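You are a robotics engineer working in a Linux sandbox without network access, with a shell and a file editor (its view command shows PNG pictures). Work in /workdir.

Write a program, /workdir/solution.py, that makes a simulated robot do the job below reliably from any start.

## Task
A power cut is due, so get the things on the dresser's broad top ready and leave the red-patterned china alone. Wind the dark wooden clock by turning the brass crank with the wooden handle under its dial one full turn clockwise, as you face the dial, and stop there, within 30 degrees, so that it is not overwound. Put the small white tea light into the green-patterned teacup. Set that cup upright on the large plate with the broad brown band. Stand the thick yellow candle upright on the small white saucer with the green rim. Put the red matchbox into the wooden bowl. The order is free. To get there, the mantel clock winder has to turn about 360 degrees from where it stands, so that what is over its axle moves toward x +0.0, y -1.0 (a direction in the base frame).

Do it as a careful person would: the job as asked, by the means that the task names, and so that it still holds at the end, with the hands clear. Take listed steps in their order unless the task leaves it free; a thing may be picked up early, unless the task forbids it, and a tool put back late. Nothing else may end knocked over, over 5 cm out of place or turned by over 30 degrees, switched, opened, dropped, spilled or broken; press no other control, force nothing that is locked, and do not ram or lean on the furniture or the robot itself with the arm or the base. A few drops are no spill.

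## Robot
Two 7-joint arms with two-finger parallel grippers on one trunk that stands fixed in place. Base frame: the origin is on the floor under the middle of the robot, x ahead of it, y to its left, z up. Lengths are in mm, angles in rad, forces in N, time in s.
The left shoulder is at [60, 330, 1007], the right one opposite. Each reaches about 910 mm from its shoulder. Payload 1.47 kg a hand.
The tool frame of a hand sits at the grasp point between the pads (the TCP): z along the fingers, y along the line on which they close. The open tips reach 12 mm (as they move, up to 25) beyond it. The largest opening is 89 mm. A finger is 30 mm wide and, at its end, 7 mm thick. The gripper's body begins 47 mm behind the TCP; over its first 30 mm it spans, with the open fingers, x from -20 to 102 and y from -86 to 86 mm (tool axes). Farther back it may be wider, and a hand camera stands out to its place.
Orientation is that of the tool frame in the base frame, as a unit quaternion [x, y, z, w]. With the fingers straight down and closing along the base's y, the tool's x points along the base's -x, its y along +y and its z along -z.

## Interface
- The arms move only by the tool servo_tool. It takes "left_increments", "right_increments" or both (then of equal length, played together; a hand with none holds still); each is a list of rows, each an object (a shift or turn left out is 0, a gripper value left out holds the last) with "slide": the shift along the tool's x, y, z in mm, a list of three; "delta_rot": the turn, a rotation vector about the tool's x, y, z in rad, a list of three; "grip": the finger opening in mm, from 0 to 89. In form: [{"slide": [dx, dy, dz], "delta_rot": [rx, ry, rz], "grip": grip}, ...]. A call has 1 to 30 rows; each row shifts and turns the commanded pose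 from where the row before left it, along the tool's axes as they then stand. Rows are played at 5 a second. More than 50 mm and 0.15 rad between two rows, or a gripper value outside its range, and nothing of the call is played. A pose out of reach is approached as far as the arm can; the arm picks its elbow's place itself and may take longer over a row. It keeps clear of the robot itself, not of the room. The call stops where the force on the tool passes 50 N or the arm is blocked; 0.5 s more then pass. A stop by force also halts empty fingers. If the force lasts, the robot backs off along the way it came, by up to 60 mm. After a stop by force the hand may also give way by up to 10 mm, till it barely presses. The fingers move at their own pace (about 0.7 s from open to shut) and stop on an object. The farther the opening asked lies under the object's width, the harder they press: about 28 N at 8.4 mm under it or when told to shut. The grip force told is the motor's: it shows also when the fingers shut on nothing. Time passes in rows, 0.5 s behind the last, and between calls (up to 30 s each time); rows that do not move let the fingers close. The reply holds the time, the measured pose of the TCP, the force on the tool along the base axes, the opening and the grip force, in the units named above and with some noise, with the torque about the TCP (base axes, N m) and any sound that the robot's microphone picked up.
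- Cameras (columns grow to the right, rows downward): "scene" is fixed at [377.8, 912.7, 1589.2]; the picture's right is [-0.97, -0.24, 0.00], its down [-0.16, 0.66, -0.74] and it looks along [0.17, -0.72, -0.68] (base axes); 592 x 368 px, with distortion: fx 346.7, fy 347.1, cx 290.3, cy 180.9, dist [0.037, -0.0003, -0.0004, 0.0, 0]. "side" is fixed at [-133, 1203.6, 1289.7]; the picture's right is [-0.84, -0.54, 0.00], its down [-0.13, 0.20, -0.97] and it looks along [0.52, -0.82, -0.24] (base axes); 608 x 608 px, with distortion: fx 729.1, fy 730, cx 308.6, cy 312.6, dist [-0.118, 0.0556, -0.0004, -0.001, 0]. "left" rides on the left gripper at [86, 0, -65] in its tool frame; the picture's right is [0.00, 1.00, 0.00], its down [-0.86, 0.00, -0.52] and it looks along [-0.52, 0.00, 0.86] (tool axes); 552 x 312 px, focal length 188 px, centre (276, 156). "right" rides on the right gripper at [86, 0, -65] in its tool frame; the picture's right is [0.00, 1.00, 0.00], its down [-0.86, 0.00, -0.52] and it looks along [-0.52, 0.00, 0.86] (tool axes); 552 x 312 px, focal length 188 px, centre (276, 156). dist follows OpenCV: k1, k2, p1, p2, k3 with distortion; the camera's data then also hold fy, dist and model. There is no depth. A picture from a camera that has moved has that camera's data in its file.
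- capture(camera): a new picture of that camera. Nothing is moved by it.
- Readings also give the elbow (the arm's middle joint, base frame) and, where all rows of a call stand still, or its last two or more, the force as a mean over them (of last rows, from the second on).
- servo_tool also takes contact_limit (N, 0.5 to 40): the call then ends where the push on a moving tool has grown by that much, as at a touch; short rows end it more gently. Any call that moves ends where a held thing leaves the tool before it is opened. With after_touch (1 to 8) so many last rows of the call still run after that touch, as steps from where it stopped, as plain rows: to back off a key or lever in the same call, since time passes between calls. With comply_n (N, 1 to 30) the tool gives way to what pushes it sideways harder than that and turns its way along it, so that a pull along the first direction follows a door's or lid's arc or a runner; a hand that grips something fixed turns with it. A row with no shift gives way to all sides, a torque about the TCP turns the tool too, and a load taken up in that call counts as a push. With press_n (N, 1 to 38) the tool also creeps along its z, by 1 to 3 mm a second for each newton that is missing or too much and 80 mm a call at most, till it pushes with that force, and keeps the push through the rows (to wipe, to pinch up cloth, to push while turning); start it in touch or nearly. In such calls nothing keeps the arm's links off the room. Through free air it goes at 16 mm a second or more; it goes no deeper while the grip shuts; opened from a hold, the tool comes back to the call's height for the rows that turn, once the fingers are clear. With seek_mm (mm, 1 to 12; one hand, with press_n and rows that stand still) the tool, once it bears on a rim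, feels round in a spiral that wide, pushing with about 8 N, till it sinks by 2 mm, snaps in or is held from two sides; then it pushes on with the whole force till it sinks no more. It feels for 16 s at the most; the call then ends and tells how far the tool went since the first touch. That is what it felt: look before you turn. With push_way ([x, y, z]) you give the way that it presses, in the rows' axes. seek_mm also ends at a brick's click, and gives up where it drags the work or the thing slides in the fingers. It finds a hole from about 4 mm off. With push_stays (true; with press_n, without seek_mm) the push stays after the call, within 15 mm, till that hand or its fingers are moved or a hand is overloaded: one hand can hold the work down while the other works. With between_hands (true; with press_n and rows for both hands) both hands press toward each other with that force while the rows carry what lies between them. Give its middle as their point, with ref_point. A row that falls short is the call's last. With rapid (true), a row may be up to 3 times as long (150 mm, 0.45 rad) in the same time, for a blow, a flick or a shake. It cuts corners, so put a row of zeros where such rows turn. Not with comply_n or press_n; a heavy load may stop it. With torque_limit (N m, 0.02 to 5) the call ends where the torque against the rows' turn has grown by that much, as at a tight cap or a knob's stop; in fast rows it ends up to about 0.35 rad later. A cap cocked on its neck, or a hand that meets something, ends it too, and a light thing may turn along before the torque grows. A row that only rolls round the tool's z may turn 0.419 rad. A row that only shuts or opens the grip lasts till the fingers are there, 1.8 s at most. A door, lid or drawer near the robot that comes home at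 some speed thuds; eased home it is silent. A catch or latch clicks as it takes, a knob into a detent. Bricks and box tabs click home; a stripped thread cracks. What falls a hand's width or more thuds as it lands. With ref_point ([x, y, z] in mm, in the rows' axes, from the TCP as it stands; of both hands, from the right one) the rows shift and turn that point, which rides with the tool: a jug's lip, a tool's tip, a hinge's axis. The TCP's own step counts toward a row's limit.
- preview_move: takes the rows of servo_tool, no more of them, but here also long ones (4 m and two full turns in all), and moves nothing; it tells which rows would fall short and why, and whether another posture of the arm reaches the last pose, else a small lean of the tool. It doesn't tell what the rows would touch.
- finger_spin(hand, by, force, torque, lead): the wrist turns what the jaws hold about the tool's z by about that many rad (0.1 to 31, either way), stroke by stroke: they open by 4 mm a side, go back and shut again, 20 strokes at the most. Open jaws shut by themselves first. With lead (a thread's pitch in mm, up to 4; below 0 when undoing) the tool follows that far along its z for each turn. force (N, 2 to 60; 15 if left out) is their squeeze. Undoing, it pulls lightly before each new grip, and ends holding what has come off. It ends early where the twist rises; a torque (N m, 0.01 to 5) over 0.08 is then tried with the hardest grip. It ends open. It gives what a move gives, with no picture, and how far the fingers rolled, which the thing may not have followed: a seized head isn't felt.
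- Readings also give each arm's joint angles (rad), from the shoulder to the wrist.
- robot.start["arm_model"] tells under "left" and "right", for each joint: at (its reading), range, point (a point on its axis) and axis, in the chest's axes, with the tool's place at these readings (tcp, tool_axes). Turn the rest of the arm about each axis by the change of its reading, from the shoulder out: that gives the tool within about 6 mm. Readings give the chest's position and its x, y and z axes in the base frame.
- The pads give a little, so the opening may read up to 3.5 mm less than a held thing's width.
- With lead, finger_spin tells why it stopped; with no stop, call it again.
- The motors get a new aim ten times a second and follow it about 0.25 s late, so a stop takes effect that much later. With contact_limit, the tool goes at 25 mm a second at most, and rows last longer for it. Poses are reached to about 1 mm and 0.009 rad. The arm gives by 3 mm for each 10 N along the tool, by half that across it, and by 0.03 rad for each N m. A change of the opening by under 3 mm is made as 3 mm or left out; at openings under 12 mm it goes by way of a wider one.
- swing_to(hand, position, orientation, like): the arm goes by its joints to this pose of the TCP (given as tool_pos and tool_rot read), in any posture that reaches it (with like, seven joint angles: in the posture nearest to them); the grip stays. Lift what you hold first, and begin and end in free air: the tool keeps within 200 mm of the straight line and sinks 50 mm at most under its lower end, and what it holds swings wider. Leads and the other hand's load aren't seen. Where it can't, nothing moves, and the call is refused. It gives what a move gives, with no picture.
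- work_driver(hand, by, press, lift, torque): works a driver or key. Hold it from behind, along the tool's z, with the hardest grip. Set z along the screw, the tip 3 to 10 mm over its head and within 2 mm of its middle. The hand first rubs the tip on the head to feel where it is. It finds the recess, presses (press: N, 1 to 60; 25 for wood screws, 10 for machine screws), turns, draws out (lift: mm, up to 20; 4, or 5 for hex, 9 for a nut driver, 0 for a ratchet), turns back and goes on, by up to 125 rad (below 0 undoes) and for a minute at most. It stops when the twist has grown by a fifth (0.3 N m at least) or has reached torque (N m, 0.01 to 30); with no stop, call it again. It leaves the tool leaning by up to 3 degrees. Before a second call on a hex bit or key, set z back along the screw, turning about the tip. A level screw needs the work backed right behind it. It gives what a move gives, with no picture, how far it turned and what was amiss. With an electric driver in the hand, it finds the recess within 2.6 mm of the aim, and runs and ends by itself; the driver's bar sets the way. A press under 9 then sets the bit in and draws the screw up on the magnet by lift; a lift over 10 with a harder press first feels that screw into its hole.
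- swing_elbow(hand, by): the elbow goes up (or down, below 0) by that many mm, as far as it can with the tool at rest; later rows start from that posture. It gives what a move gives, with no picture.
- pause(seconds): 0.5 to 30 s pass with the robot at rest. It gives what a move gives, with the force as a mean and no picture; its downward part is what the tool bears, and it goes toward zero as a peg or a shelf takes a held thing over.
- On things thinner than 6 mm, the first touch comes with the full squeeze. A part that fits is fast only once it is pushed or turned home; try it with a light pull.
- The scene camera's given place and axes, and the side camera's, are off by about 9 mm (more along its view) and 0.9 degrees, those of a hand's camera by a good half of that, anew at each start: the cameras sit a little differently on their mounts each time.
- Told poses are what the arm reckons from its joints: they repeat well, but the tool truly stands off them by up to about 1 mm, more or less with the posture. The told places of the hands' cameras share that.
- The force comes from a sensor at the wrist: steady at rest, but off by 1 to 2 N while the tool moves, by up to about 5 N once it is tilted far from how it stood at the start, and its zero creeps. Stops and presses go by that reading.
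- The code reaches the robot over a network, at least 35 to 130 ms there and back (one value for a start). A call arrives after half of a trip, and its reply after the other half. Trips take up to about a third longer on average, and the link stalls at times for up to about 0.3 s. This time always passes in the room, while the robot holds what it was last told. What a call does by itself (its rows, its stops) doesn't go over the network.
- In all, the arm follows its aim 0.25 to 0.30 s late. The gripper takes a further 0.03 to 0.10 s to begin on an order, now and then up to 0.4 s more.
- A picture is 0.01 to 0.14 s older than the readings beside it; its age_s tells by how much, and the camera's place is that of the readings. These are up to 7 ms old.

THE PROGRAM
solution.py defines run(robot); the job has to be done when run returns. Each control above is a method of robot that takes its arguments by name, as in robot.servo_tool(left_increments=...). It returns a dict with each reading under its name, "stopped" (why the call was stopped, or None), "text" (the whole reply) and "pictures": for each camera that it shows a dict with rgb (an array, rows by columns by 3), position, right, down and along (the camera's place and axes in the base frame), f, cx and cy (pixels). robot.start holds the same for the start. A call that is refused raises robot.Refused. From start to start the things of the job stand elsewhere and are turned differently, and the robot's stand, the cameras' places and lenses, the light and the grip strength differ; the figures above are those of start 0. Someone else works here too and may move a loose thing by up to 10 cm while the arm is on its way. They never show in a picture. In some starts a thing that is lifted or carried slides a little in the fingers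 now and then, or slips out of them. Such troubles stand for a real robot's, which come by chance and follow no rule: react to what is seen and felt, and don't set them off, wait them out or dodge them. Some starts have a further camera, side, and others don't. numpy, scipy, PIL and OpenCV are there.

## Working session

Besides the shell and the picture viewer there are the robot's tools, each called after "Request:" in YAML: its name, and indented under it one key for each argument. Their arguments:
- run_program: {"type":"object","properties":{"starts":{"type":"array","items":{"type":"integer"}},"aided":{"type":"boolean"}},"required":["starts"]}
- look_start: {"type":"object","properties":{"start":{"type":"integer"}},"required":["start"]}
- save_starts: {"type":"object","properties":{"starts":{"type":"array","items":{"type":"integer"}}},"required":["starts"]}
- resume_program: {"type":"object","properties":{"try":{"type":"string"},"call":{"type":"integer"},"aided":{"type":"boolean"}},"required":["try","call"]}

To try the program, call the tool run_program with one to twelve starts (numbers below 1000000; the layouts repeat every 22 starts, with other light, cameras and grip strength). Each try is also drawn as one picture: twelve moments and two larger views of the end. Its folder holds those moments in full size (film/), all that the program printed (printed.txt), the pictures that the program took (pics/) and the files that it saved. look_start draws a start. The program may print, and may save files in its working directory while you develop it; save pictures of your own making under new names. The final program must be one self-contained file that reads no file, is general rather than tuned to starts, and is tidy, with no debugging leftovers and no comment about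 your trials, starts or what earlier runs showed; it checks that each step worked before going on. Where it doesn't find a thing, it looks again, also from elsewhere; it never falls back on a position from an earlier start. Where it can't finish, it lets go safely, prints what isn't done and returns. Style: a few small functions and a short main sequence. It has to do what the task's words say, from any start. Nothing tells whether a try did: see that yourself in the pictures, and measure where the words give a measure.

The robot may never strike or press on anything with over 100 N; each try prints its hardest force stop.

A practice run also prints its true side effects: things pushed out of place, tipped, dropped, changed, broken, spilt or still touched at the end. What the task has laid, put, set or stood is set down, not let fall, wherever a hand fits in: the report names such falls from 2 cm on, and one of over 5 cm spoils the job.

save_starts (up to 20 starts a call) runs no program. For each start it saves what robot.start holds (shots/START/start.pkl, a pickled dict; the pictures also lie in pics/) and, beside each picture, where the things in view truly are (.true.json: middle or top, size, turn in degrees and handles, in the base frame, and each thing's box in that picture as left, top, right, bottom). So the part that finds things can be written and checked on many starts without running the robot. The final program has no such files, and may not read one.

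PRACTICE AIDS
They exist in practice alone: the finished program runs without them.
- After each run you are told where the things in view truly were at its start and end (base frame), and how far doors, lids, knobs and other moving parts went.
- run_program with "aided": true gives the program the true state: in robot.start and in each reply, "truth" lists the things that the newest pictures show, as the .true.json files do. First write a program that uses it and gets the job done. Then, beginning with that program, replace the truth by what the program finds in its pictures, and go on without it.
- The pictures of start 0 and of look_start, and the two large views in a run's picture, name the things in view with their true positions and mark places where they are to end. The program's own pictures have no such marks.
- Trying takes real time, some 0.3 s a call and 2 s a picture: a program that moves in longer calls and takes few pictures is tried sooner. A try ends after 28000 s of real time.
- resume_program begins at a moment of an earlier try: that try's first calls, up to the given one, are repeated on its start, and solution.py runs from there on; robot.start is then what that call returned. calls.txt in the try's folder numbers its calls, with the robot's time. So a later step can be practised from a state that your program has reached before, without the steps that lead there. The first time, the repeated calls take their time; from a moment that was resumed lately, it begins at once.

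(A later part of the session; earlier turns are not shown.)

```bash
cd /workdir && ls -la . src dev runs && cat src/a_geom.py
```

```text
.:
total 36
drwxr-xr-x  8 agent agent 4096 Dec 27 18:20 .
drwxr-xr-x 22 root  root  4096 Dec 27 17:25 ..
drwxr-xr-x  2 agent agent 4096 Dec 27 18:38 dev
drwxr-xr-x  2 agent agent 4096 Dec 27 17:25 pics
drwxr-xr-x  7 agent agent 4096 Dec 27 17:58 runs
drwxr-xr-x 27 agent agent 4096 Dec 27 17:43 shots
-rw-r--r--  1 agent agent 3457 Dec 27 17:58 solution.py
drwxr-xr-x  2 agent agent 4096 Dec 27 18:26 src
drwxr-xr-x  3 agent agent 4096 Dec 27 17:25 start0

dev:
total 21564
drwxr-xr-x 2 agent agent    4096 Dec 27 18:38 .
drwxr-xr-x 8 agent agent    4096 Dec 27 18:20 ..
-rw-r--r-- 1 agent agent    1924 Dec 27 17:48 base0.py
-rw-r--r-- 1 agent agent     176 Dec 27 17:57 cal0left.npy
-rw-r--r-- 1 agent agent    1157 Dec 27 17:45 common.py
-rw-r--r-- 1 agent agent     668 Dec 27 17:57 fing.py
-rw-r--r-- 1 agent agent    1792 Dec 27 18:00 kin0.py
-rw-r--r-- 1 agent agent 3074864 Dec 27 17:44 left_a.png
-rw-r--r-- 1 agent agent     632 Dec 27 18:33 lib.py
-rw-r--r-- 1 agent agent     708 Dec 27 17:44 list.py
-rw-r--r-- 1 agent agent     802 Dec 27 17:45 list2.py
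-rw-r--r-- 1 agent agent     212 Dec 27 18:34 mall.sh
-rw-r--r-- 1 agent agent    2597 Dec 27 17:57 meas.py
-rw-r--r-- 1 agent agent    1017 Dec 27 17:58 meas2.py
-rw-r--r-- 1 agent agent     773 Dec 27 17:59 meas3.py
-rw-r--r-- 1 agent agent     462 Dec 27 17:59 meas4.py
-rw-r--r-- 1 agent agent    2073 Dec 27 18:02 meas5.py
-rw-r--r-- 1 agent agent    4373 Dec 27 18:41 mock.py
-rw-r--r-- 1 agent agent     664 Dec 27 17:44 mont.py
-rw-r--r-- 1 agent agent 2318805 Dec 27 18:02 o.png
-rw-r--r-- 1 agent agent 1937244 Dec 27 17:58 o2.png
-rw-r--r-- 1 agent agent    1119 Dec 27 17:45 ortho.py
-rw-r--r-- 1 agent agent    1130 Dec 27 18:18 ov.py
-rw-r--r-- 1 agent agent    2319 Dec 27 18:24 patch_aided.py
-rw-r--r-- 1 agent agent     549 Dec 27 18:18 red.py
-rw-r--r-- 1 agent agent 2990795 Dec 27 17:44 right_a.png
-rw-r--r-- 1 agent agent 4156842 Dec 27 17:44 scene_a.png
-rw-r--r-- 1 agent agent 4094938 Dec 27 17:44 scene_b.png
-rw-r--r-- 1 agent agent     592 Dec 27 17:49 sheet.py
-rw-r--r-- 1 agent agent 3374159 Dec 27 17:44 side_a.png
-rw-r--r-- 1 agent agent     635 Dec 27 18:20 t1.py
-rw-r--r-- 1 agent agent     944 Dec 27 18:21 t2.py
-rw-r--r-- 1 agent agent     955 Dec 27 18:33 t3.py
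-rw-r--r-- 1 agent agent     940 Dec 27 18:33 t4.py
-rw-r--r-- 1 agent agent    1585 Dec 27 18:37 t5.py
-rw-r--r-- 1 agent agent    1117 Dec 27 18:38 t6.py

runs:
total 28
drwxr-xr-x 7 agent agent 4096 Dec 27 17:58 .
drwxr-xr-x 8 agent agent 4096 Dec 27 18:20 ..
drwxr-xr-x 4 agent agent 4096 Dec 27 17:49 003_start0
drwxr-xr-x 4 agent agent 4096 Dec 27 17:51 004_start0
drwxr-xr-x 4 agent agent 4096 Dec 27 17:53 005_start0
drwxr-xr-x 4 agent agent 4096 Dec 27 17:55 006_start0
drwxr-xr-x 4 agent agent 4096 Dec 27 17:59 007_start0

src:
total 44
drwxr-xr-x 2 agent agent  4096 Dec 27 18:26 .
drwxr-xr-x 8 agent agent  4096 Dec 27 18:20 ..
-rw-r--r-- 1 agent agent 10448 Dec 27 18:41 a_geom.py
-rw-r--r-- 1 agent agent  3745 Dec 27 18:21 b_see.py
-rw-r--r-- 1 agent agent  6948 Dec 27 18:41 c_plan.py
-rw-r--r-- 1 agent agent 10920 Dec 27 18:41 d_task.py
"""Gets the things on the dresser ready for a power cut.

The program knows the shapes of the things but not where they stand. It finds them in its pictures, plans each
move clear of the furniture and the china, and checks each step by sight or touch. Lengths are in mm, angles in
rad. A pose is (x, y, z, yaw) in the base frame; u, v and z are a thing's own forward, left and up.
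"""
from collections import namedtuple

import cv2
import numpy as np
from scipy.spatial.transform import Rotation

TOP = 900.0
UP = np.array([0.0, 0.0, 1.0])
OPEN = 89.0
RANDOM = np.random.default_rng(0)


class Setback(Exception):
    """A step did not go as planned."""


# ---------------------------------------------------------------- shapes

def block(u0, u1, v0, v1, z0, z1):
    return [(u0 + u1) / 2, (v0 + v1) / 2, (z0 + z1) / 2, 0, (u1 - u0) / 2, (v1 - v0) / 2, (z1 - z0) / 2, 0, -1e4]


def drum(radius, z0, z1, hole=-1e4):
    return [0, 0, (z0 + z1) / 2, 0, 0, 0, (z1 - z0) / 2, radius, hole]


DRESSER = [block(0, 540, -500, 500, -25, 0), block(20, 535, -480, 480, -TOP, -25), block(255, 535, -485, 485, 0, 1000)]
STAND = [block(-150, 150, -460, 460, 0, 740), block(-150, -90, -30, 30, 0, 1500), block(-200, -40, -100, 100, 1430, 1700)]
SHAPES = {
    'dresser': [block(0, 540, -500, 500, -60, 0), block(-25, 540, -500, 500, -TOP, -60),
                block(250, 540, 459, 495, 0, 600), block(250, 540, -495, -459, 0, 600), block(520, 600, -500, 500, 0, 600),
                block(309, 540, -500, 500, 247, 280), block(350, 540, -500, 500, 280, 345), block(215, 540, -500, 500, 535, 1200),
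                block(-200, 600, 680, 1500, -TOP, 1200), block(240, 600, -1500, -560, -TOP, 1200)],
    'clock': [block(-10, 110, -150, 150, 0, 22), block(-2, 102, -92, 92, 0, 246)],
    'crank': [block(-100, 0, -44, 44, 30, 118)],
    'vase': [drum(40, 0, 182)],
    'plate': [drum(105, 0, 17)],
    'saucer': [drum(56, 0, 11)],
    'bowl': [drum(78, 25, 48, 68), drum(74, 0, 25, 55)],
    'cup': [drum(38, 0, 57, 35), block(30, 64, -7, 7, 12, 56)],
    'candle': [drum(30, 0, 98)],
    'matchbox': [block(-30, 30, -19, 19, 0, 16)],
    'tea light': [drum(19, 0, 22)],
    'clutter': [block(-90, 540, -500, 500, 0, 246)],
}


def unit(vectors):
    return np.asarray(vectors, float) / np.linalg.norm(vectors, axis=-1, keepdims=True)


def wrap(angle):
    return (angle + np.pi) % (2 * np.pi) - np.pi


def grid(*ranges):
    """Every combination of the values, one to a row."""
    return np.stack(np.meshgrid(*ranges, indexing='ij'), -1).reshape(-1, len(ranges)).astype(float)


def turned(points, yaw):
    u, v, z = np.moveaxis(np.asarray(points, float), -1, 0)
    return np.stack(np.broadcast_arrays(u * np.cos(yaw) - v * np.sin(yaw), u * np.sin(yaw) + v * np.cos(yaw), z), -1)


def to_base(pose, points):
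    return pose[..., :3] + turned(points, pose[..., 3])


def to_own(pose, points):
    return turned(points - pose[..., :3], -pose[..., 3])


def placed(shape, pose):
    """The solids of a shape that stands at a pose."""
    solids = np.array(shape, float)
    solids[:, :3], solids[:, 3] = to_base(pose, solids[:, :3]), pose[3]
    return solids


def distances(points, solids):
    """The signed distance of each point from each solid."""
    def beyond(a, b):
        return np.sqrt(np.maximum(a, 0) ** 2 + np.maximum(b, 0) ** 2) + np.minimum(np.maximum(a, b), 0)
    x, y, z, yaw, half_u, half_v, half_z, radius, hole = solids.T.astype(np.float32)
    px, py, pz = np.moveaxis(points.astype(np.float32), -1, 0)[..., None]
    dx, dy = px - x, py - y
    flat = beyond(abs(dx * np.cos(yaw) + dy * np.sin(yaw)) - half_u, abs(dy * np.cos(yaw) - dx * np.sin(yaw)) - half_v)
    return beyond(np.maximum(flat - radius, hole - flat), abs(pz - z) - half_z)


# ---------------------------------------------------------------- arms

def facing(heading, tilt):
    """Tool axes with the fingers tilted from straight down toward a heading and the camera on top."""
    return Rotation.from_euler('ZYZ', np.c_[heading, np.pi - tilt, np.full(np.shape(tilt), np.pi)]).as_matrix()


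def fingertip(opening):
    """How far the fingertips reach beyond the TCP."""
    return np.sqrt(55 ** 2 - (opening / 2 - 9) ** 2) - 30


# Balls that fill the hand: x, y, z and radius in the tool frame, and how y and z follow the opening and the tips.
FINGER = [(10.5, 3.5, -4, 5), (10.5, 4, -15, 5.5), (9.5, 5.5, -27, 7), (7, 10, -43, 10.5), (6, 24, -60, 12)]
HAND_SIDE = [(sign * x, y, z, r, 0.5, 1) for x, y, z, r in FINGER for sign in (-1, 1)] + [
    (0, 42, -66, 21, 0.25, 0), (0, 28, -70, 26, 0, 0), (0, 20, -110, 35, 0, 0)]
HAND = np.vstack([HAND_SIDE, np.multiply(HAND_SIDE, [1, -1, 1, 1, -1, 1]), [
    (0, 0, -68, 23, 0, 0), (0, 0, -150, 45, 0, 0), (0, 0, -200, 47, 0, 0), (0, 0, -250, 52, 0, 0),
    (-48, 0, -105, 30, 0, 0), (92, 0, -77, 24, 0, 0), (58, 0, -104, 15, 0, 0)]])


def hand_balls(pos, rot, opening):
    """The centres of the hand's balls for each row of tool poses."""
    opening = np.reshape(opening, (-1, 1, 1))
    centres = HAND[:, :3] + opening * HAND[:, 4:5] * [0, 1, 0] + fingertip(opening) * HAND[:, 5:] * UP
    return pos[:, None] + centres @ rot.transpose(0, 2, 1)


class Arm:
    """One arm: its kinematics, its latest readings and its plain moves."""
    LOW = np.array([-2.9, -1.3, -2.0, 0.75, -2.7, -1.3, -2.8])
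    HIGH = np.array([2.9, 1.75, 2.0, 2.7, 2.7, 2.5, 2.8])

    def __init__(self, robot, side):
        self.robot, self.side, self.cargo = robot, side, None
        model, chest = robot.start['arm_model'][side], np.array(robot.start['chest position'])
        self.zero, self.points, self.axes = np.array(model['at']), model['point'] + chest, unit(model['axis'])
        self.tcp, self.tool = model['tcp'] + chest, Rotation.from_matrix(np.transpose(model['tool_axes'])).as_matrix()
        self.shoulder, self.sense = self.points[0], np.sign(self.axes[0, 2])
        self.read(robot.start)

    def read(self, reply):
        self.q = np.array(reply[self.side + '_joint angles'])
        self.pos = np.array(reply[self.side + '_tool_pos'])
        self.rot = Rotation.from_quat(reply[self.side + '_tool_rot']).as_matrix()
        self.opening = min(reply[self.side + '_grip_width'], OPEN)
        return reply.get('stopped')

    def chain(self, q):
        """Joint points, joint axes, TCP and tool axes for each row of joint angles."""
        rot, shift, points, axes = np.tile(np.eye(3), (len(q), 1, 1)), 0, [], []
        for point, axis, angle in zip(self.points, self.axes, (q - self.zero).T):
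            points.append(rot @ point + shift)
            axes.append(rot @ axis)
            rot = rot @ Rotation.from_rotvec(np.outer(angle, axis)).as_matrix()
            shift = points[-1] - rot @ point
        return np.stack(points, 1), np.stack(axes, 1), rot @ self.tcp + shift, rot @ self.tool

    def solve(self, pos, rot, q=None):
        """Joint angles for each tool pose, by least change from q or an elbow-up posture, and which of them reach."""
        if q is None:
            wrist = pos - 247 * rot[:, :, 2] - self.shoulder
            q = np.tile([0, 0.3, 0, 1.4, 0, 0.9, 0], (len(pos), 1))
            q[:, 0] = self.sense * np.arctan2(wrist[:, 1], wrist[:, 0])
        for _ in range(24):
            points, axes, now, now_rot = self.chain(q)
            error = np.c_[(pos - now) / 300, Rotation.from_matrix(rot @ now_rot.transpose(0, 2, 1)).as_rotvec()]
            motion = np.concatenate([np.cross(axes, now[:, None] - points) / 300, axes], 2)
            step = (motion @ np.linalg.solve(motion.transpose(0, 2, 1) @ motion + 1e-3 * np.eye(6), error[..., None]))[..., 0]
            q = np.clip(q + step / np.maximum(1, abs(step).max(1, keepdims=True) / 0.35), self.LOW, self.HIGH)
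        return q, abs(error).max(1) < 0.002

    def balls(self, q, opening):
        """Centres and radii of balls that fill the arm from above the shoulder to the fingertips."""
        points, axes, pos, rot = self.chain(q)
        upper, elbow, wrist = points[:, 2], points[:, 3], points[:, 4]
        forearm = axes[:, 4] * np.sum((elbow - wrist) * axes[:, 4], 1, keepdims=True)
        links = [(0.3 * self.shoulder + 0.7 * upper, 75), (elbow, 90), (wrist + 0.8 * forearm, 75), (wrist + 0.55 * forearm, 62)]
        links += [(wrist + back * forearm + out * axes[:, 5], 54) for back in (0, 0.27) for out in (-42, 42)]
        centres = np.concatenate([np.stack([centre for centre, _ in links], 1), hand_balls(pos, rot, opening)], 1)
        return centres, np.r_[[r for _, r in links], HAND[:, 3]]

    def gaps(self, q, opening, solids):
        """For each row of joint angles, the arm's gap to each solid."""
        centres, radii = self.balls(q, opening)
        return (distances(centres, solids) - radii[:, None].astype(np.float32)).min(1)

    def solids(self, q):
        """The arm as an obstacle to the other one."""
        centres, radii = self.balls(q[None], OPEN)
        return np.vstack([placed([drum(r, -r, r)], np.r_[c, 0]) for c, r in zip(centres[0], radii) if r > 17])

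    def swing(self, q):
        _, _, pos, rot = self.chain(q[None])
        try:
            reply = self.robot.swing_to(hand=self.side, position=pos[0].tolist(), like=q.tolist(),
                                        orientation=Rotation.from_matrix(rot[0]).as_quat().tolist())
        except self.robot.Refused as refusal:
            raise Setback(f'the {self.side} arm refused a move: {refusal}')
        if self.read(reply):
            raise Setback(f'the {self.side} arm was stopped: {reply["stopped"]}')

    def slide(self, *positions, step=20, **options):
        """Moves the TCP in straight lines through the positions; returns why it was stopped, if it was."""
        rows = []
        for start, end in zip((self.pos,) + positions, positions):
            count = int(np.linalg.norm(end - start) // step) + 1
            rows += [{'slide': ((end - start) @ self.rot / count).tolist()}] * count
        for first in range(0, len(rows), 30):
            stopped = self.read(self.robot.servo_tool(**{self.side + '_increments': rows[first:first + 30]}, **options))
            if stopped:
                return stopped
        if np.linalg.norm(self.pos - positions[-1]) > 6:
            raise Setback(f'the {self.side} hand fell short')

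    def grip(self, opening):
        self.read(self.robot.servo_tool(**{self.side + '_increments': [{'grip': float(np.clip(opening, 0, OPEN))}]}))
```

```bash
cd /workdir && cat src/b_see.py src/c_plan.py
```

```text
# ---------------------------------------------------------------- seeing

class View:
    """An undistorted picture with its camera's pose; `free` tells where the robot does not hide the room."""

    def __init__(self, picture, arms, owner=None):
        self.owner, self.told = owner, np.array(picture['position'])
        self.axes = np.array([picture[name] for name in ('right', 'down', 'along')])
        self.lens = np.array([[picture['f'], 0, picture['cx']], [0, picture.get('fy', picture['f']), picture['cy']], [0, 0, 1]])
        self.rgb = cv2.undistort(picture['rgb'], self.lens, np.array(picture.get('dist', [0.0] * 5))).astype(np.float32)
        self.free = (self.rgb.sum(2) > 0).astype(np.float32)
        for arm in arms:
            centres, radii = arm.balls(arm.q[None], arm.opening)
            for pixel, depth, radius in zip(*self.project(centres[0]), radii + 6):
                if depth > radius + 20:
                    cv2.circle(self.free, pixel.round().astype(int), int(radius * self.lens[0, 0] / depth), 0, -1)
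        red, green, blue = np.moveaxis(np.log(cv2.GaussianBlur(self.rgb, (0, 0), 1.2) + 4), -1, 0)
        redness = red + blue / 2 - 1.5 * green
        self.wood = np.clip((redness - np.median(redness[redness > 0.22]) + 0.13) / 0.05, -1, 1)

    @property
    def centre(self):
        return self.told

    def project(self, points):
        seen = (points - self.centre) @ (self.lens @ self.axes).T
        return seen[..., :2] / np.maximum(seen[..., 2:], 1e-3), seen[..., 2]

    def rays(self, pixels):
        return np.c_[pixels, np.ones(len(pixels))] @ np.linalg.inv(self.lens @ self.axes).T


def climb(score, start, steps, rounds):
    """The best values near start and their score, by a grid search that narrows."""
    steps = np.array(steps, float)
    pattern = grid(*[(0, -1, 1, -2, 2) if step else (0,) for step in steps])
    for _ in range(rounds):
        tries = start + pattern * steps
        scores = score(tries)
        start, steps = tries[scores.argmax()], steps / 2
    return start, scores.max()


def dresser_score(views, count, band):
    """Scores dresser poses by how well their outline matches the wood in the views, within a band round its edge."""
    origins, rays, wood = [], [], []
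    for view in views:
        rows, columns = np.nonzero((abs(cv2.blur(np.sign(view.wood), (band, band))) < 0.99) & (view.free > 0))
        chosen = RANDOM.integers(len(rows), size=count // len(views))
        rays.append(view.rays(np.c_[columns, rows][chosen]))
        origins.append(np.tile(view.centre, (len(chosen), 1)))
        wood.append(view.wood[rows, columns][chosen])
    origins, rays, wood = np.vstack(origins), np.vstack(rays), np.concatenate(wood)

    def hits(poses):
        start, way = to_own(poses[:, None], origins), turned(rays, -poses[:, 3:]) + 1e-9
        middle = [(np.array(box[:3]) - start) / way for box in DRESSER]
        half = [np.array(box[4:7]) / abs(way) for box in DRESSER]
        return np.any([np.maximum((m - h).max(2), 0) < (m + h).min(2) for m, h in zip(middle, half)], 0)
    return lambda poses: np.concatenate([hits(part) @ wood for part in np.array_split(poses, len(poses) // 300 + 1)])


def find_dresser(views, pose=None):
    if pose is None:
        places = grid(np.arange(350, 800, 75), np.arange(-750, 751, 75), [TOP], np.radians(np.arange(-120, 121, 12)))
        poses = np.c_[turned(places[:, :3], places[:, 3]), places[:, 3]]
        score = dresser_score(views, 900, 301)
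        best = poses[np.argsort(-score(poses))[:5]]
        pose, _ = max((climb(score, start, (40, 40, 0, 0.1), 3) for start in best), key=lambda found: found[1])
    return climb(dresser_score(views, 9000, 25), pose, (16, 16, 0, 0.02), 5)[0]


# ---------------------------------------------------------------- planning

LEVERS = np.array([650, 650, 450, 450, 250, 280, 120])


def detours(arm, ends, count):
    """Random postures round and between two ends that keep the tilt of an end's tool; most are drawn back a little."""
    end = RANDOM.integers(2, size=count)
    spread, share, back, upward = RANDOM.uniform(size=(4, count))
    q = ends[end]
    q[:, 0] += spread ** 2 * (share * (ends[1 - end, 0] - q[:, 0]) + RANDOM.normal(0, 0.25, count))
    _, _, pos, rot = arm.chain(q)
    pos[:, :2] -= (pos - arm.shoulder)[:, :2] * (np.sqrt(spread) * (0.65 * back - 0.08))[:, None]
    pos[:, 2] += spread ** 2 * (upward - 0.15) * (150 if arm.cargo else 400)
    twist = Rotation.from_rotvec(np.outer(spread * RANDOM.normal(0, 0.3, count), UP)).as_matrix()
    q, reached = arm.solve(pos, twist @ rot, q)
    return q[reached]


def apart(q, other):
    return np.linalg.norm((q - other) * LEVERS, axis=-1)


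def route(arm, goal, gaps):
    """The postures that lead to goal with all gaps kept open. Short detours are tried first, and low ones for a load."""
    def clear(start, end):
        room = gaps(np.linspace(start, end, int(apart(start, end) / 14) + 3))
        return (room >= np.minimum(margin, np.minimum(room[0], room[-1])) - 2).all()

    def link(tree, node):
        nearest = sorted(tree[1:], key=lambda path: apart(path[-1], node))[:2]
        return next((path + [node] for path in tree[:1] + nearest if clear(path[-1], node)), None)

    trees = [[[arm.q]], [[goal]]]
    for margin in (18, 14, 10, 8, 6, 6):
        if clear(arm.q, goal):
            return [goal]
        nodes = detours(arm, np.array([arm.q, goal]), 250)
        nodes = nodes[gaps(nodes).min(1) > 0.7 * margin]
        cost = apart(nodes, arm.q) + apart(nodes, goal) + 5 * bool(arm.cargo) * arm.chain(nodes)[2][:, 2]
        for node in nodes[np.argsort(cost)]:
            there, back = links = [link(tree, node) for tree in trees]
            if there and back:
                return there[1:] + back[-2::-1]
            for tree, path in zip(trees, links):
                tree += [path] if path else []
    raise Setback(f'no clear way for the {arm.side} arm')


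Cargo = namedtuple('Cargo', 'name outline up')
Way = namedtuple('Way', 'cost arm rot stops postures opening option')


class Cell:
    """The robot and what it knows of the dresser and the things on it."""

    def __init__(self, robot):
        self.robot, self.arms = robot, [Arm(robot, 'left'), Arm(robot, 'right')]
        self.views = [View(picture, self.arms) for picture in robot.start['pictures'].values()]
        self.poses = {'dresser': find_dresser(self.views)}
        self.poses['clutter'] = self.poses['dresser']
        self.rests = {}

    def other(self, arm):
        return self.arms[1 - self.arms.index(arm)]

    def things(self, without=()):
        return np.vstack([placed(SHAPES[name], pose) for name, pose in self.poses.items() if name not in without])

    def obstacles(self, arm, other_q, without=()):
        columns = [placed([drum(70, 0, 900), drum(100, 900, 1070)], np.r_[each.shoulder[:2], 0, 0]) for each in self.arms]
        other = [] if other_q is None else [self.other(arm).solids(other_q)]
        return np.vstack([self.things(without), STAND, *columns, *other])

    def ways(self, arm, rot, stops, cost, opening=OPEN, without=()):
        """The feasible ones of many options; in each the hand keeps its axes `rot` and visits a row of `stops`."""
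        solids = self.obstacles(arm, self.rests.get(self.other(arm)), without)
        cost, opening = cost + np.zeros(len(rot)), opening + np.zeros(len(rot))
        near = np.linalg.norm(stops - 247 * rot[:, :, 2] - 76 * rot[:, :, 0] - arm.shoulder, axis=-1).max(0) < 700
        live, q, postures = np.flatnonzero(np.isfinite(cost) & near), None, np.zeros((len(stops), len(rot), 7))
        for stop, posture in zip(stops, postures):
            if not len(live):
                return []
            q, reached = arm.solve(stop[live], rot[live], q)
            posture[live], gaps = q, arm.gaps(q, opening[live], solids)
            strain = q ** 2 @ [0, 0, 0.12, 0, 0.12, 0, 0.04] + 0.5 * np.exp((arm.LOW[3] - q[:, 3]) / 0.15)
            cost[live] += (2 * np.exp(-gaps.clip(0) / 8).sum(1) + strain) / len(stops)
            good = reached & (gaps.min(1) > 0)
            live, q = live[good], q[good]
        cost += apart(postures[0], arm.q) / 8000
        return [Way(cost[i], arm, rot[i], np.array(stops)[:, i], postures[:, i], opening[i], i) for i in live]

    def move(self, arm, goal):
        """Takes the arm to these joint angles. A load stays upright and over the dresser."""
        cargo, dresser = arm.cargo, self.poses['dresser']
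        solids = self.obstacles(arm, self.other(arm).q, [cargo.name] if cargo else [])

        def gaps(q):
            room = arm.gaps(q, arm.opening, solids)
            if not cargo:
                return room
            _, _, pos, rot = arm.chain(q)
            load = distances(pos[:, None] + cargo.outline @ rot.transpose(0, 2, 1), solids).min(1)
            return np.c_[room, load, 450 * ((rot @ cargo.up)[:, 2] - 0.94), to_own(dresser, pos)[:, 0] - 20]

        for q in route(arm, goal, gaps):
            for part in np.linspace(arm.q, q, int(abs(q - arm.q)[:6].max() / 0.8) + 2)[1:]:
                arm.swing(part)

    def rest(self, arm):
        """Folds the arm away beside the dresser."""
        if arm not in self.rests:
            heading = np.radians(np.arange(-75, 76, 15))
            spots = arm.shoulder + turned([230, 0, 230], heading)
            self.rests[arm] = best(self.ways(arm, facing(heading, 0 * heading), [spots], abs(heading + 1.05 * arm.sense))).postures[0]
        if abs(arm.q - self.rests[arm]).max() > 0.2:
            self.move(arm, self.rests[arm])

    def travel(self, arm, goal):
        self.rest(self.other(arm))
        self.move(arm, goal)

    def snap(self, arm):
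        view = View(self.robot.capture(camera=arm.side)['pictures'][arm.side], self.arms, arm)
        self.views.append(view)
        return view

    def look_at(self, point, heading, reach, tilt=0.9):
        """Takes a picture of a point from about this heading, distance and tilt of the hand."""
        turn, lean, farther = grid(np.radians(np.arange(-75, 76, 15)), (-0.4, -0.2, 0, 0.2, 0.4), (0.8, 1, 1.2)).T
        camera = np.c_[86 - 0.36 * reach * farther, 0 * farther, 0.93 * reach * farther - 65]
        cost = turn ** 2 + 4 * lean ** 2 + 4 * (farther - 1) ** 2
        rot = facing(heading + turn, tilt + lean)
        way = best([way for arm in self.arms for way in self.ways(arm, rot, [point - np.einsum('nij,nj->ni', rot, camera)], cost)])
        self.travel(way.arm, way.postures[0])
        return self.snap(way.arm)


def best(ways):
    if not ways:
        raise Setback('out of reach')
    return min(ways, key=lambda way: way.cost)
```

```bash
cd /workdir && cat src/d_task.py
```

```text
# ---------------------------------------------------------------- moving things

Job = namedtuple('Job', 'goal seat rise drops width height bite slack tilt')
JOBS = {
    'tea light': Job('cup', seat=37, rise=40, drops=[0], width=38, height=13, bite=7, slack=4.5, tilt=20),
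    'cup': Job('plate', seat=4, rise=30, drops=[0], width=75, height=57, bite=24, slack=14, tilt=60),
    'candle': Job('saucer', seat=4, rise=26, drops=[0], width=60, height=70, bite=20, slack=20, tilt=60),
    'matchbox': Job('bowl', seat=4, rise=56, drops=[0, 8, 16, 26], width=37, height=13, bite=10, slack=10, tilt=60),
}
HEADINGS = np.radians(np.arange(-180, 180, 10))
BACK = 70
LIFT = 24


def hold_point(name, foot, rot, width):
    """Where the TCP is when fingers with these axes hold a thing that stands at foot."""
    job = JOBS[name]
    height = np.maximum(job.height, 3 + abs(rot[:, 2]) @ [15, 0, job.bite])
    return foot + np.outer(height, UP) - (fingertip(width) - job.bite)[:, None] * rot[:, :, 2]


def grasps(cell, arm, name, pose):
    """Ways to grasp a thing, with their (tilt, width); each visits the grasp, a pose drawn back and one lifted."""
    job = JOBS[name]
    turn, tilt, short = grid(HEADINGS, np.radians(np.r_[0:job.tilt + 1:5]), [0, 12] if name == 'matchbox' else [0]).T
    width, room, cost = job.width + 0 * turn, 26, (tilt * 60 / job.tilt) ** 2 + short / 12
    if name == 'matchbox':
        lengthwise = abs(np.sin(turn)) > 0.75
        askew = np.arcsin(abs(np.where(lengthwise, np.cos(turn), np.sin(turn))))
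        width, room, cost = np.where(lengthwise, 60, 37), 24 + 38 * askew, cost + askew ** 2 * np.where(lengthwise, 25, 8) + short * lengthwise
    if name == 'cup':
        cost = cost + np.where(abs(np.sin(turn)) > 0.75, np.inf, np.sin(turn) ** 4)
    heading = turn + (pose[3] if name in ('matchbox', 'cup') else 0)
    rot = facing(heading, tilt)
    pos = hold_point(name, pose[:3] - short[:, None] * turned([1, 0, 0], heading), rot, width)
    found = cell.ways(arm, rot, [pos, pos - BACK * rot[:, :, 2], pos + LIFT * UP], cost, np.minimum(width + room, OPEN), [name])
    return [way._replace(option=(tilt[way.option], width[way.option])) for way in found]


def landings(cell, arm, name, spot, holds):
    """Ways to set a thing, held with one of these (tilt, width), on a spot of the dresser or, if None, on its goal."""
    job = JOBS[name]
    foot, rise, drops = (cell.poses[job.goal][:3] + job.seat * UP, job.rise, job.drops) if spot is None else (spot[:3], LIFT, [0])
    heading, hold, drop = grid(HEADINGS, np.arange(len(holds)), drops).T
    tilt, width = np.array(holds)[hold.astype(int)].T
    rot = facing(heading, tilt)
    seated = hold_point(name, foot, rot, width)
    pos = seated + np.outer(drop, UP)
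    found = cell.ways(arm, rot, [pos, pos - BACK * rot[:, :, 2], seated + rise * UP], (drop / 13) ** 2, width + job.slack, [name])
    return [way._replace(option=(tilt[way.option], width[way.option], drop[way.option])) for way in found]


def moves(cell, name, pose, spot):
    """The grasps of a thing at pose with which the same hand can also set it down."""
    found = []
    for arm in cell.arms:
        picks = grasps(cell, arm, name, pose)
        sets = landings(cell, arm, name, spot, sorted({pick.option for pick in picks})) if picks else []
        found += [pick._replace(cost=pick.cost + min(costs)) for pick in picks
                  if (costs := [way.cost for way in sets if way.option[:2] == pick.option])]
    return found


def free_spots(cell, name, near):
    """Bare places on the dresser, roomy ones near a point first."""
    spots = to_base(cell.poses['dresser'], grid(np.arange(70, 300, 50), np.arange(-400, 401, 50), [0]))
    room = distances(spots + 8 * UP, cell.things([name])[2:]).min(1)
    order = np.argsort(np.linalg.norm(spots - near, axis=1) - 3 * np.minimum(room, 90))
    return [np.r_[spots[i], cell.poses['dresser'][3]] for i in order if room[i] > 48]


def plan_move(cell, name):
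    """The best grasp and where it leads: to the goal (None), or to a spot from which the goal is reached more easily."""
    def cost(ways):
        return min([way.cost for way in ways], default=np.inf)
    pose, goal = cell.poses[name], cell.poses[JOBS[name].goal]
    first, via = moves(cell, name, pose, None), None
    total = cost(first)
    least = cost([way for arm in cell.arms for way in landings(cell, arm, name, None, [
        (tilt, JOBS[name].width) for tilt in np.radians(np.r_[0:JOBS[name].tilt + 1:5])])])
    for count, spot in enumerate(free_spots(cell, name, (pose[:3] + goal[:3]) / 2)[:20]):
        if total < least + 4 + count / 2 or np.isinf(least):
            break
        there = moves(cell, name, pose, spot)
        if there and (both := cost(there) + cost(moves(cell, name, spot, None)) + 1) < total:
            first, via, total = there, spot, both
    return best(first), via


def pick_up(cell, name):
    """Looks, grasps and lifts; returns the grasp and the spot it was planned for."""
    for _ in range(5):
        grasp, spot = plan_move(cell, name)
        arm, before = grasp.arm, cell.poses[name]
        cell.travel(arm, grasp.q[1])
        shift = cell.update(name, cell.snap(arm)) - before
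        if np.linalg.norm(shift[:3]) < 5 and abs(wrap(shift[3])) < 0.12:
            break
    else:
        raise Setback(f'the {name} is not seen in one place')
    arm.grip(grasp.width + 28)
    if arm.slide(grasp.pos[1] + shift[:3]) or arm.slide(grasp.pos[0] + shift[:3], step=5, contact_limit=4):
        arm.slide(grasp.pos[1])
        raise Setback(f'the fingers met something beside the {name}')
    arm.grip(grasp.width - 12)
    if abs(arm.opening - grasp.width + 1) > 5:
        let_go(arm, OPEN)
        raise Setback(f'the {name} was missed')
    corners = [to_base(solid[:4], turned([solid[7], 0, 0], angle) + solid[4:7] * np.sign([np.cos(angle), np.sin(angle), level]))
               for solid in placed(SHAPES[name], cell.poses[name]) for angle in np.arange(0.1, 6.3, 0.52) for level in (-1, 1)]
    arm.cargo = Cargo(name, (corners - arm.pos) @ arm.rot, UP @ arm.rot)
    if arm.slide(arm.pos + LIFT * UP, step=8):
        raise Setback(f'the {name} did not come up')
    return grasp, spot


def let_go(arm, opening):
    arm.cargo = None
    arm.grip(opening)
    arm.slide(arm.pos - BACK * arm.rot[:, 2])
    arm.grip(OPEN)


def set_down(cell, name, grasp, spot):
    arm, job, shift = grasp.arm, JOBS[name], np.zeros(3)
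    for _ in range(5):
        landing = best(landings(cell, arm, name, spot, [grasp.tilt], grasp.width))
        cell.travel(arm, landing.q[2])
        if spot is None:
            before = cell.poses[job.goal]
            shift = (cell.update(job.goal, cell.snap(arm)) - before)[:3]
        if np.linalg.norm(shift) < 8:
            break
    target = landing.pos[0] + shift
    arm.slide(landing.pos[2] + shift)
    hangs = name == 'tea light' and spot is None
    touched = arm.slide(target - (0 if hangs else 10) * UP, step=3, contact_limit=3)
    print('   set down', name, touched, (arm.pos - target).round(1), arm.opening)
    if arm.pos[2] > target[2] + 14:
        raise Setback(f'the {name} met something on its way down')
    carried = cell.poses[name]
    heading = np.arctan2(*(landing.rot @ grasp.rot.T)[1::-1, 0])
    cell.poses[name] = np.r_[carried[:3] + target - grasp.pos[0] + to_base(np.r_[0, 0, 0, heading], grasp.pos[0] - carried[:3]) * [-1, -1, 0]
                             + (grasp.pos[0] - carried[:3]) * [1, 1, 0], carried[3] + heading]
    if hangs:
        arm.grip(arm.opening + job.slack + 1.5)
    let_go(arm, 28 if hangs else grasp.width + job.slack)
    cell.update(name, cell.snap(arm))


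def is_done(cell, name):
    goal = JOBS[name].goal
    return np.linalg.norm((cell.poses[name] - cell.poses[goal])[:2]) < {'cup': 22, 'plate': 35, 'saucer': 14, 'bowl': 40}[goal]


def put(cell, name):
    for _ in range(6):
        try:
            if is_done(cell, name):
                return True
            set_down(cell, name, *pick_up(cell, name))
        except Setback as setback:
            print(f'{name}: {setback}')
            if any(arm.cargo for arm in cell.arms):
                raise
    return False


# ---------------------------------------------------------------- winding

CRANK, HANDLE, AXLE = 30, 12.5, 74
PADDLE = 14


def handle_at(angle, u):
    """A point on the crank handle's axis, in the clock's frame; the angle runs clockwise from the bottom."""
    return np.stack(np.broadcast_arrays(u, CRANK * np.sin(angle), AXLE - CRANK * np.cos(angle)), -1)


def pusher(clock, rot, angle):
    """Where the TCP is when the fingertips, with each of these tool axes, lie just behind the handle."""
    ahead = turned([0, np.cos(angle), np.sin(angle)], clock[3])
    behind = HANDLE + abs(ahead @ rot) @ [15, PADDLE / 2 + 7, 11]
    return to_base(clock, handle_at(angle, -73)) - np.outer(behind, ahead) - (fingertip(PADDLE) - 12) * rot[:, :, 2]


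def handle_gap(clock, pos, rot, angle):
    balls = to_own(clock, hand_balls(pos, rot, PADDLE))
    return (np.linalg.norm(balls - handle_at(angle, balls[..., 0].clip(-86, 0)), axis=2) - HAND[:, 3]).min(1) - HANDLE


def strokes(cell, start, end):
    """Ways to push the handle from one angle to another; each begins drawn back and ends backed off."""
    clock = cell.poses['clock']
    turn, tilt = grid(np.radians(np.arange(-100, 101, 10)), np.radians(np.arange(16, 81, 8))).T
    rot, angles = facing(clock[3] + turn, tilt), np.linspace(start, end, int((end - start) / 0.5) + 2)
    pushing = [pusher(clock, rot, angle) for angle in angles]
    enter, leave = pusher(clock, rot, start - 0.4), pusher(clock, rot, end - 0.25)
    overlap = -np.min([handle_gap(clock, pos, rot, angle) for pos, angle in zip(pushing, angles)], 0)
    passing = np.min([handle_gap(clock, pos - back * rot[:, :, 2], rot, angle) for back in range(0, 61, 20)
                      for pos, angle in ((enter, start), (leave, end))], 0)
    cost = np.where((overlap < 5) & (passing > 1), (overlap.clip(0) / 4) ** 2 + 3 / passing.clip(1), np.inf)
    stops = [enter - 75 * rot[:, :, 2], enter, *pushing, leave, leave - 75 * rot[:, :, 2]]
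    return [way for arm in cell.arms for way in cell.ways(arm, rot, stops, cost, PADDLE, ['crank'])]


def plan_stroke(cell, start, goal):
    """The longest easy stroke toward the goal angle, at most half a turn, and where it ends."""
    options = []
    for arc in (3.3, 2.4, 1.6, 0.9):
        end = goal if goal - start < arc + 0.1 else min(start + arc, goal - 0.6)
        options += [way._replace(cost=way.cost + 2 * (min(goal, start + 3.3) - end), option=end) for way in strokes(cell, start, end)]
    return best(options)


def run(robot):
    cell = Cell(robot)
    cell.survey()
    done = {name: put(cell, name) for name in JOBS}
    done['clock'] = wind(cell)
    for arm in cell.arms:
        cell.rest(arm)
    print(done)
```

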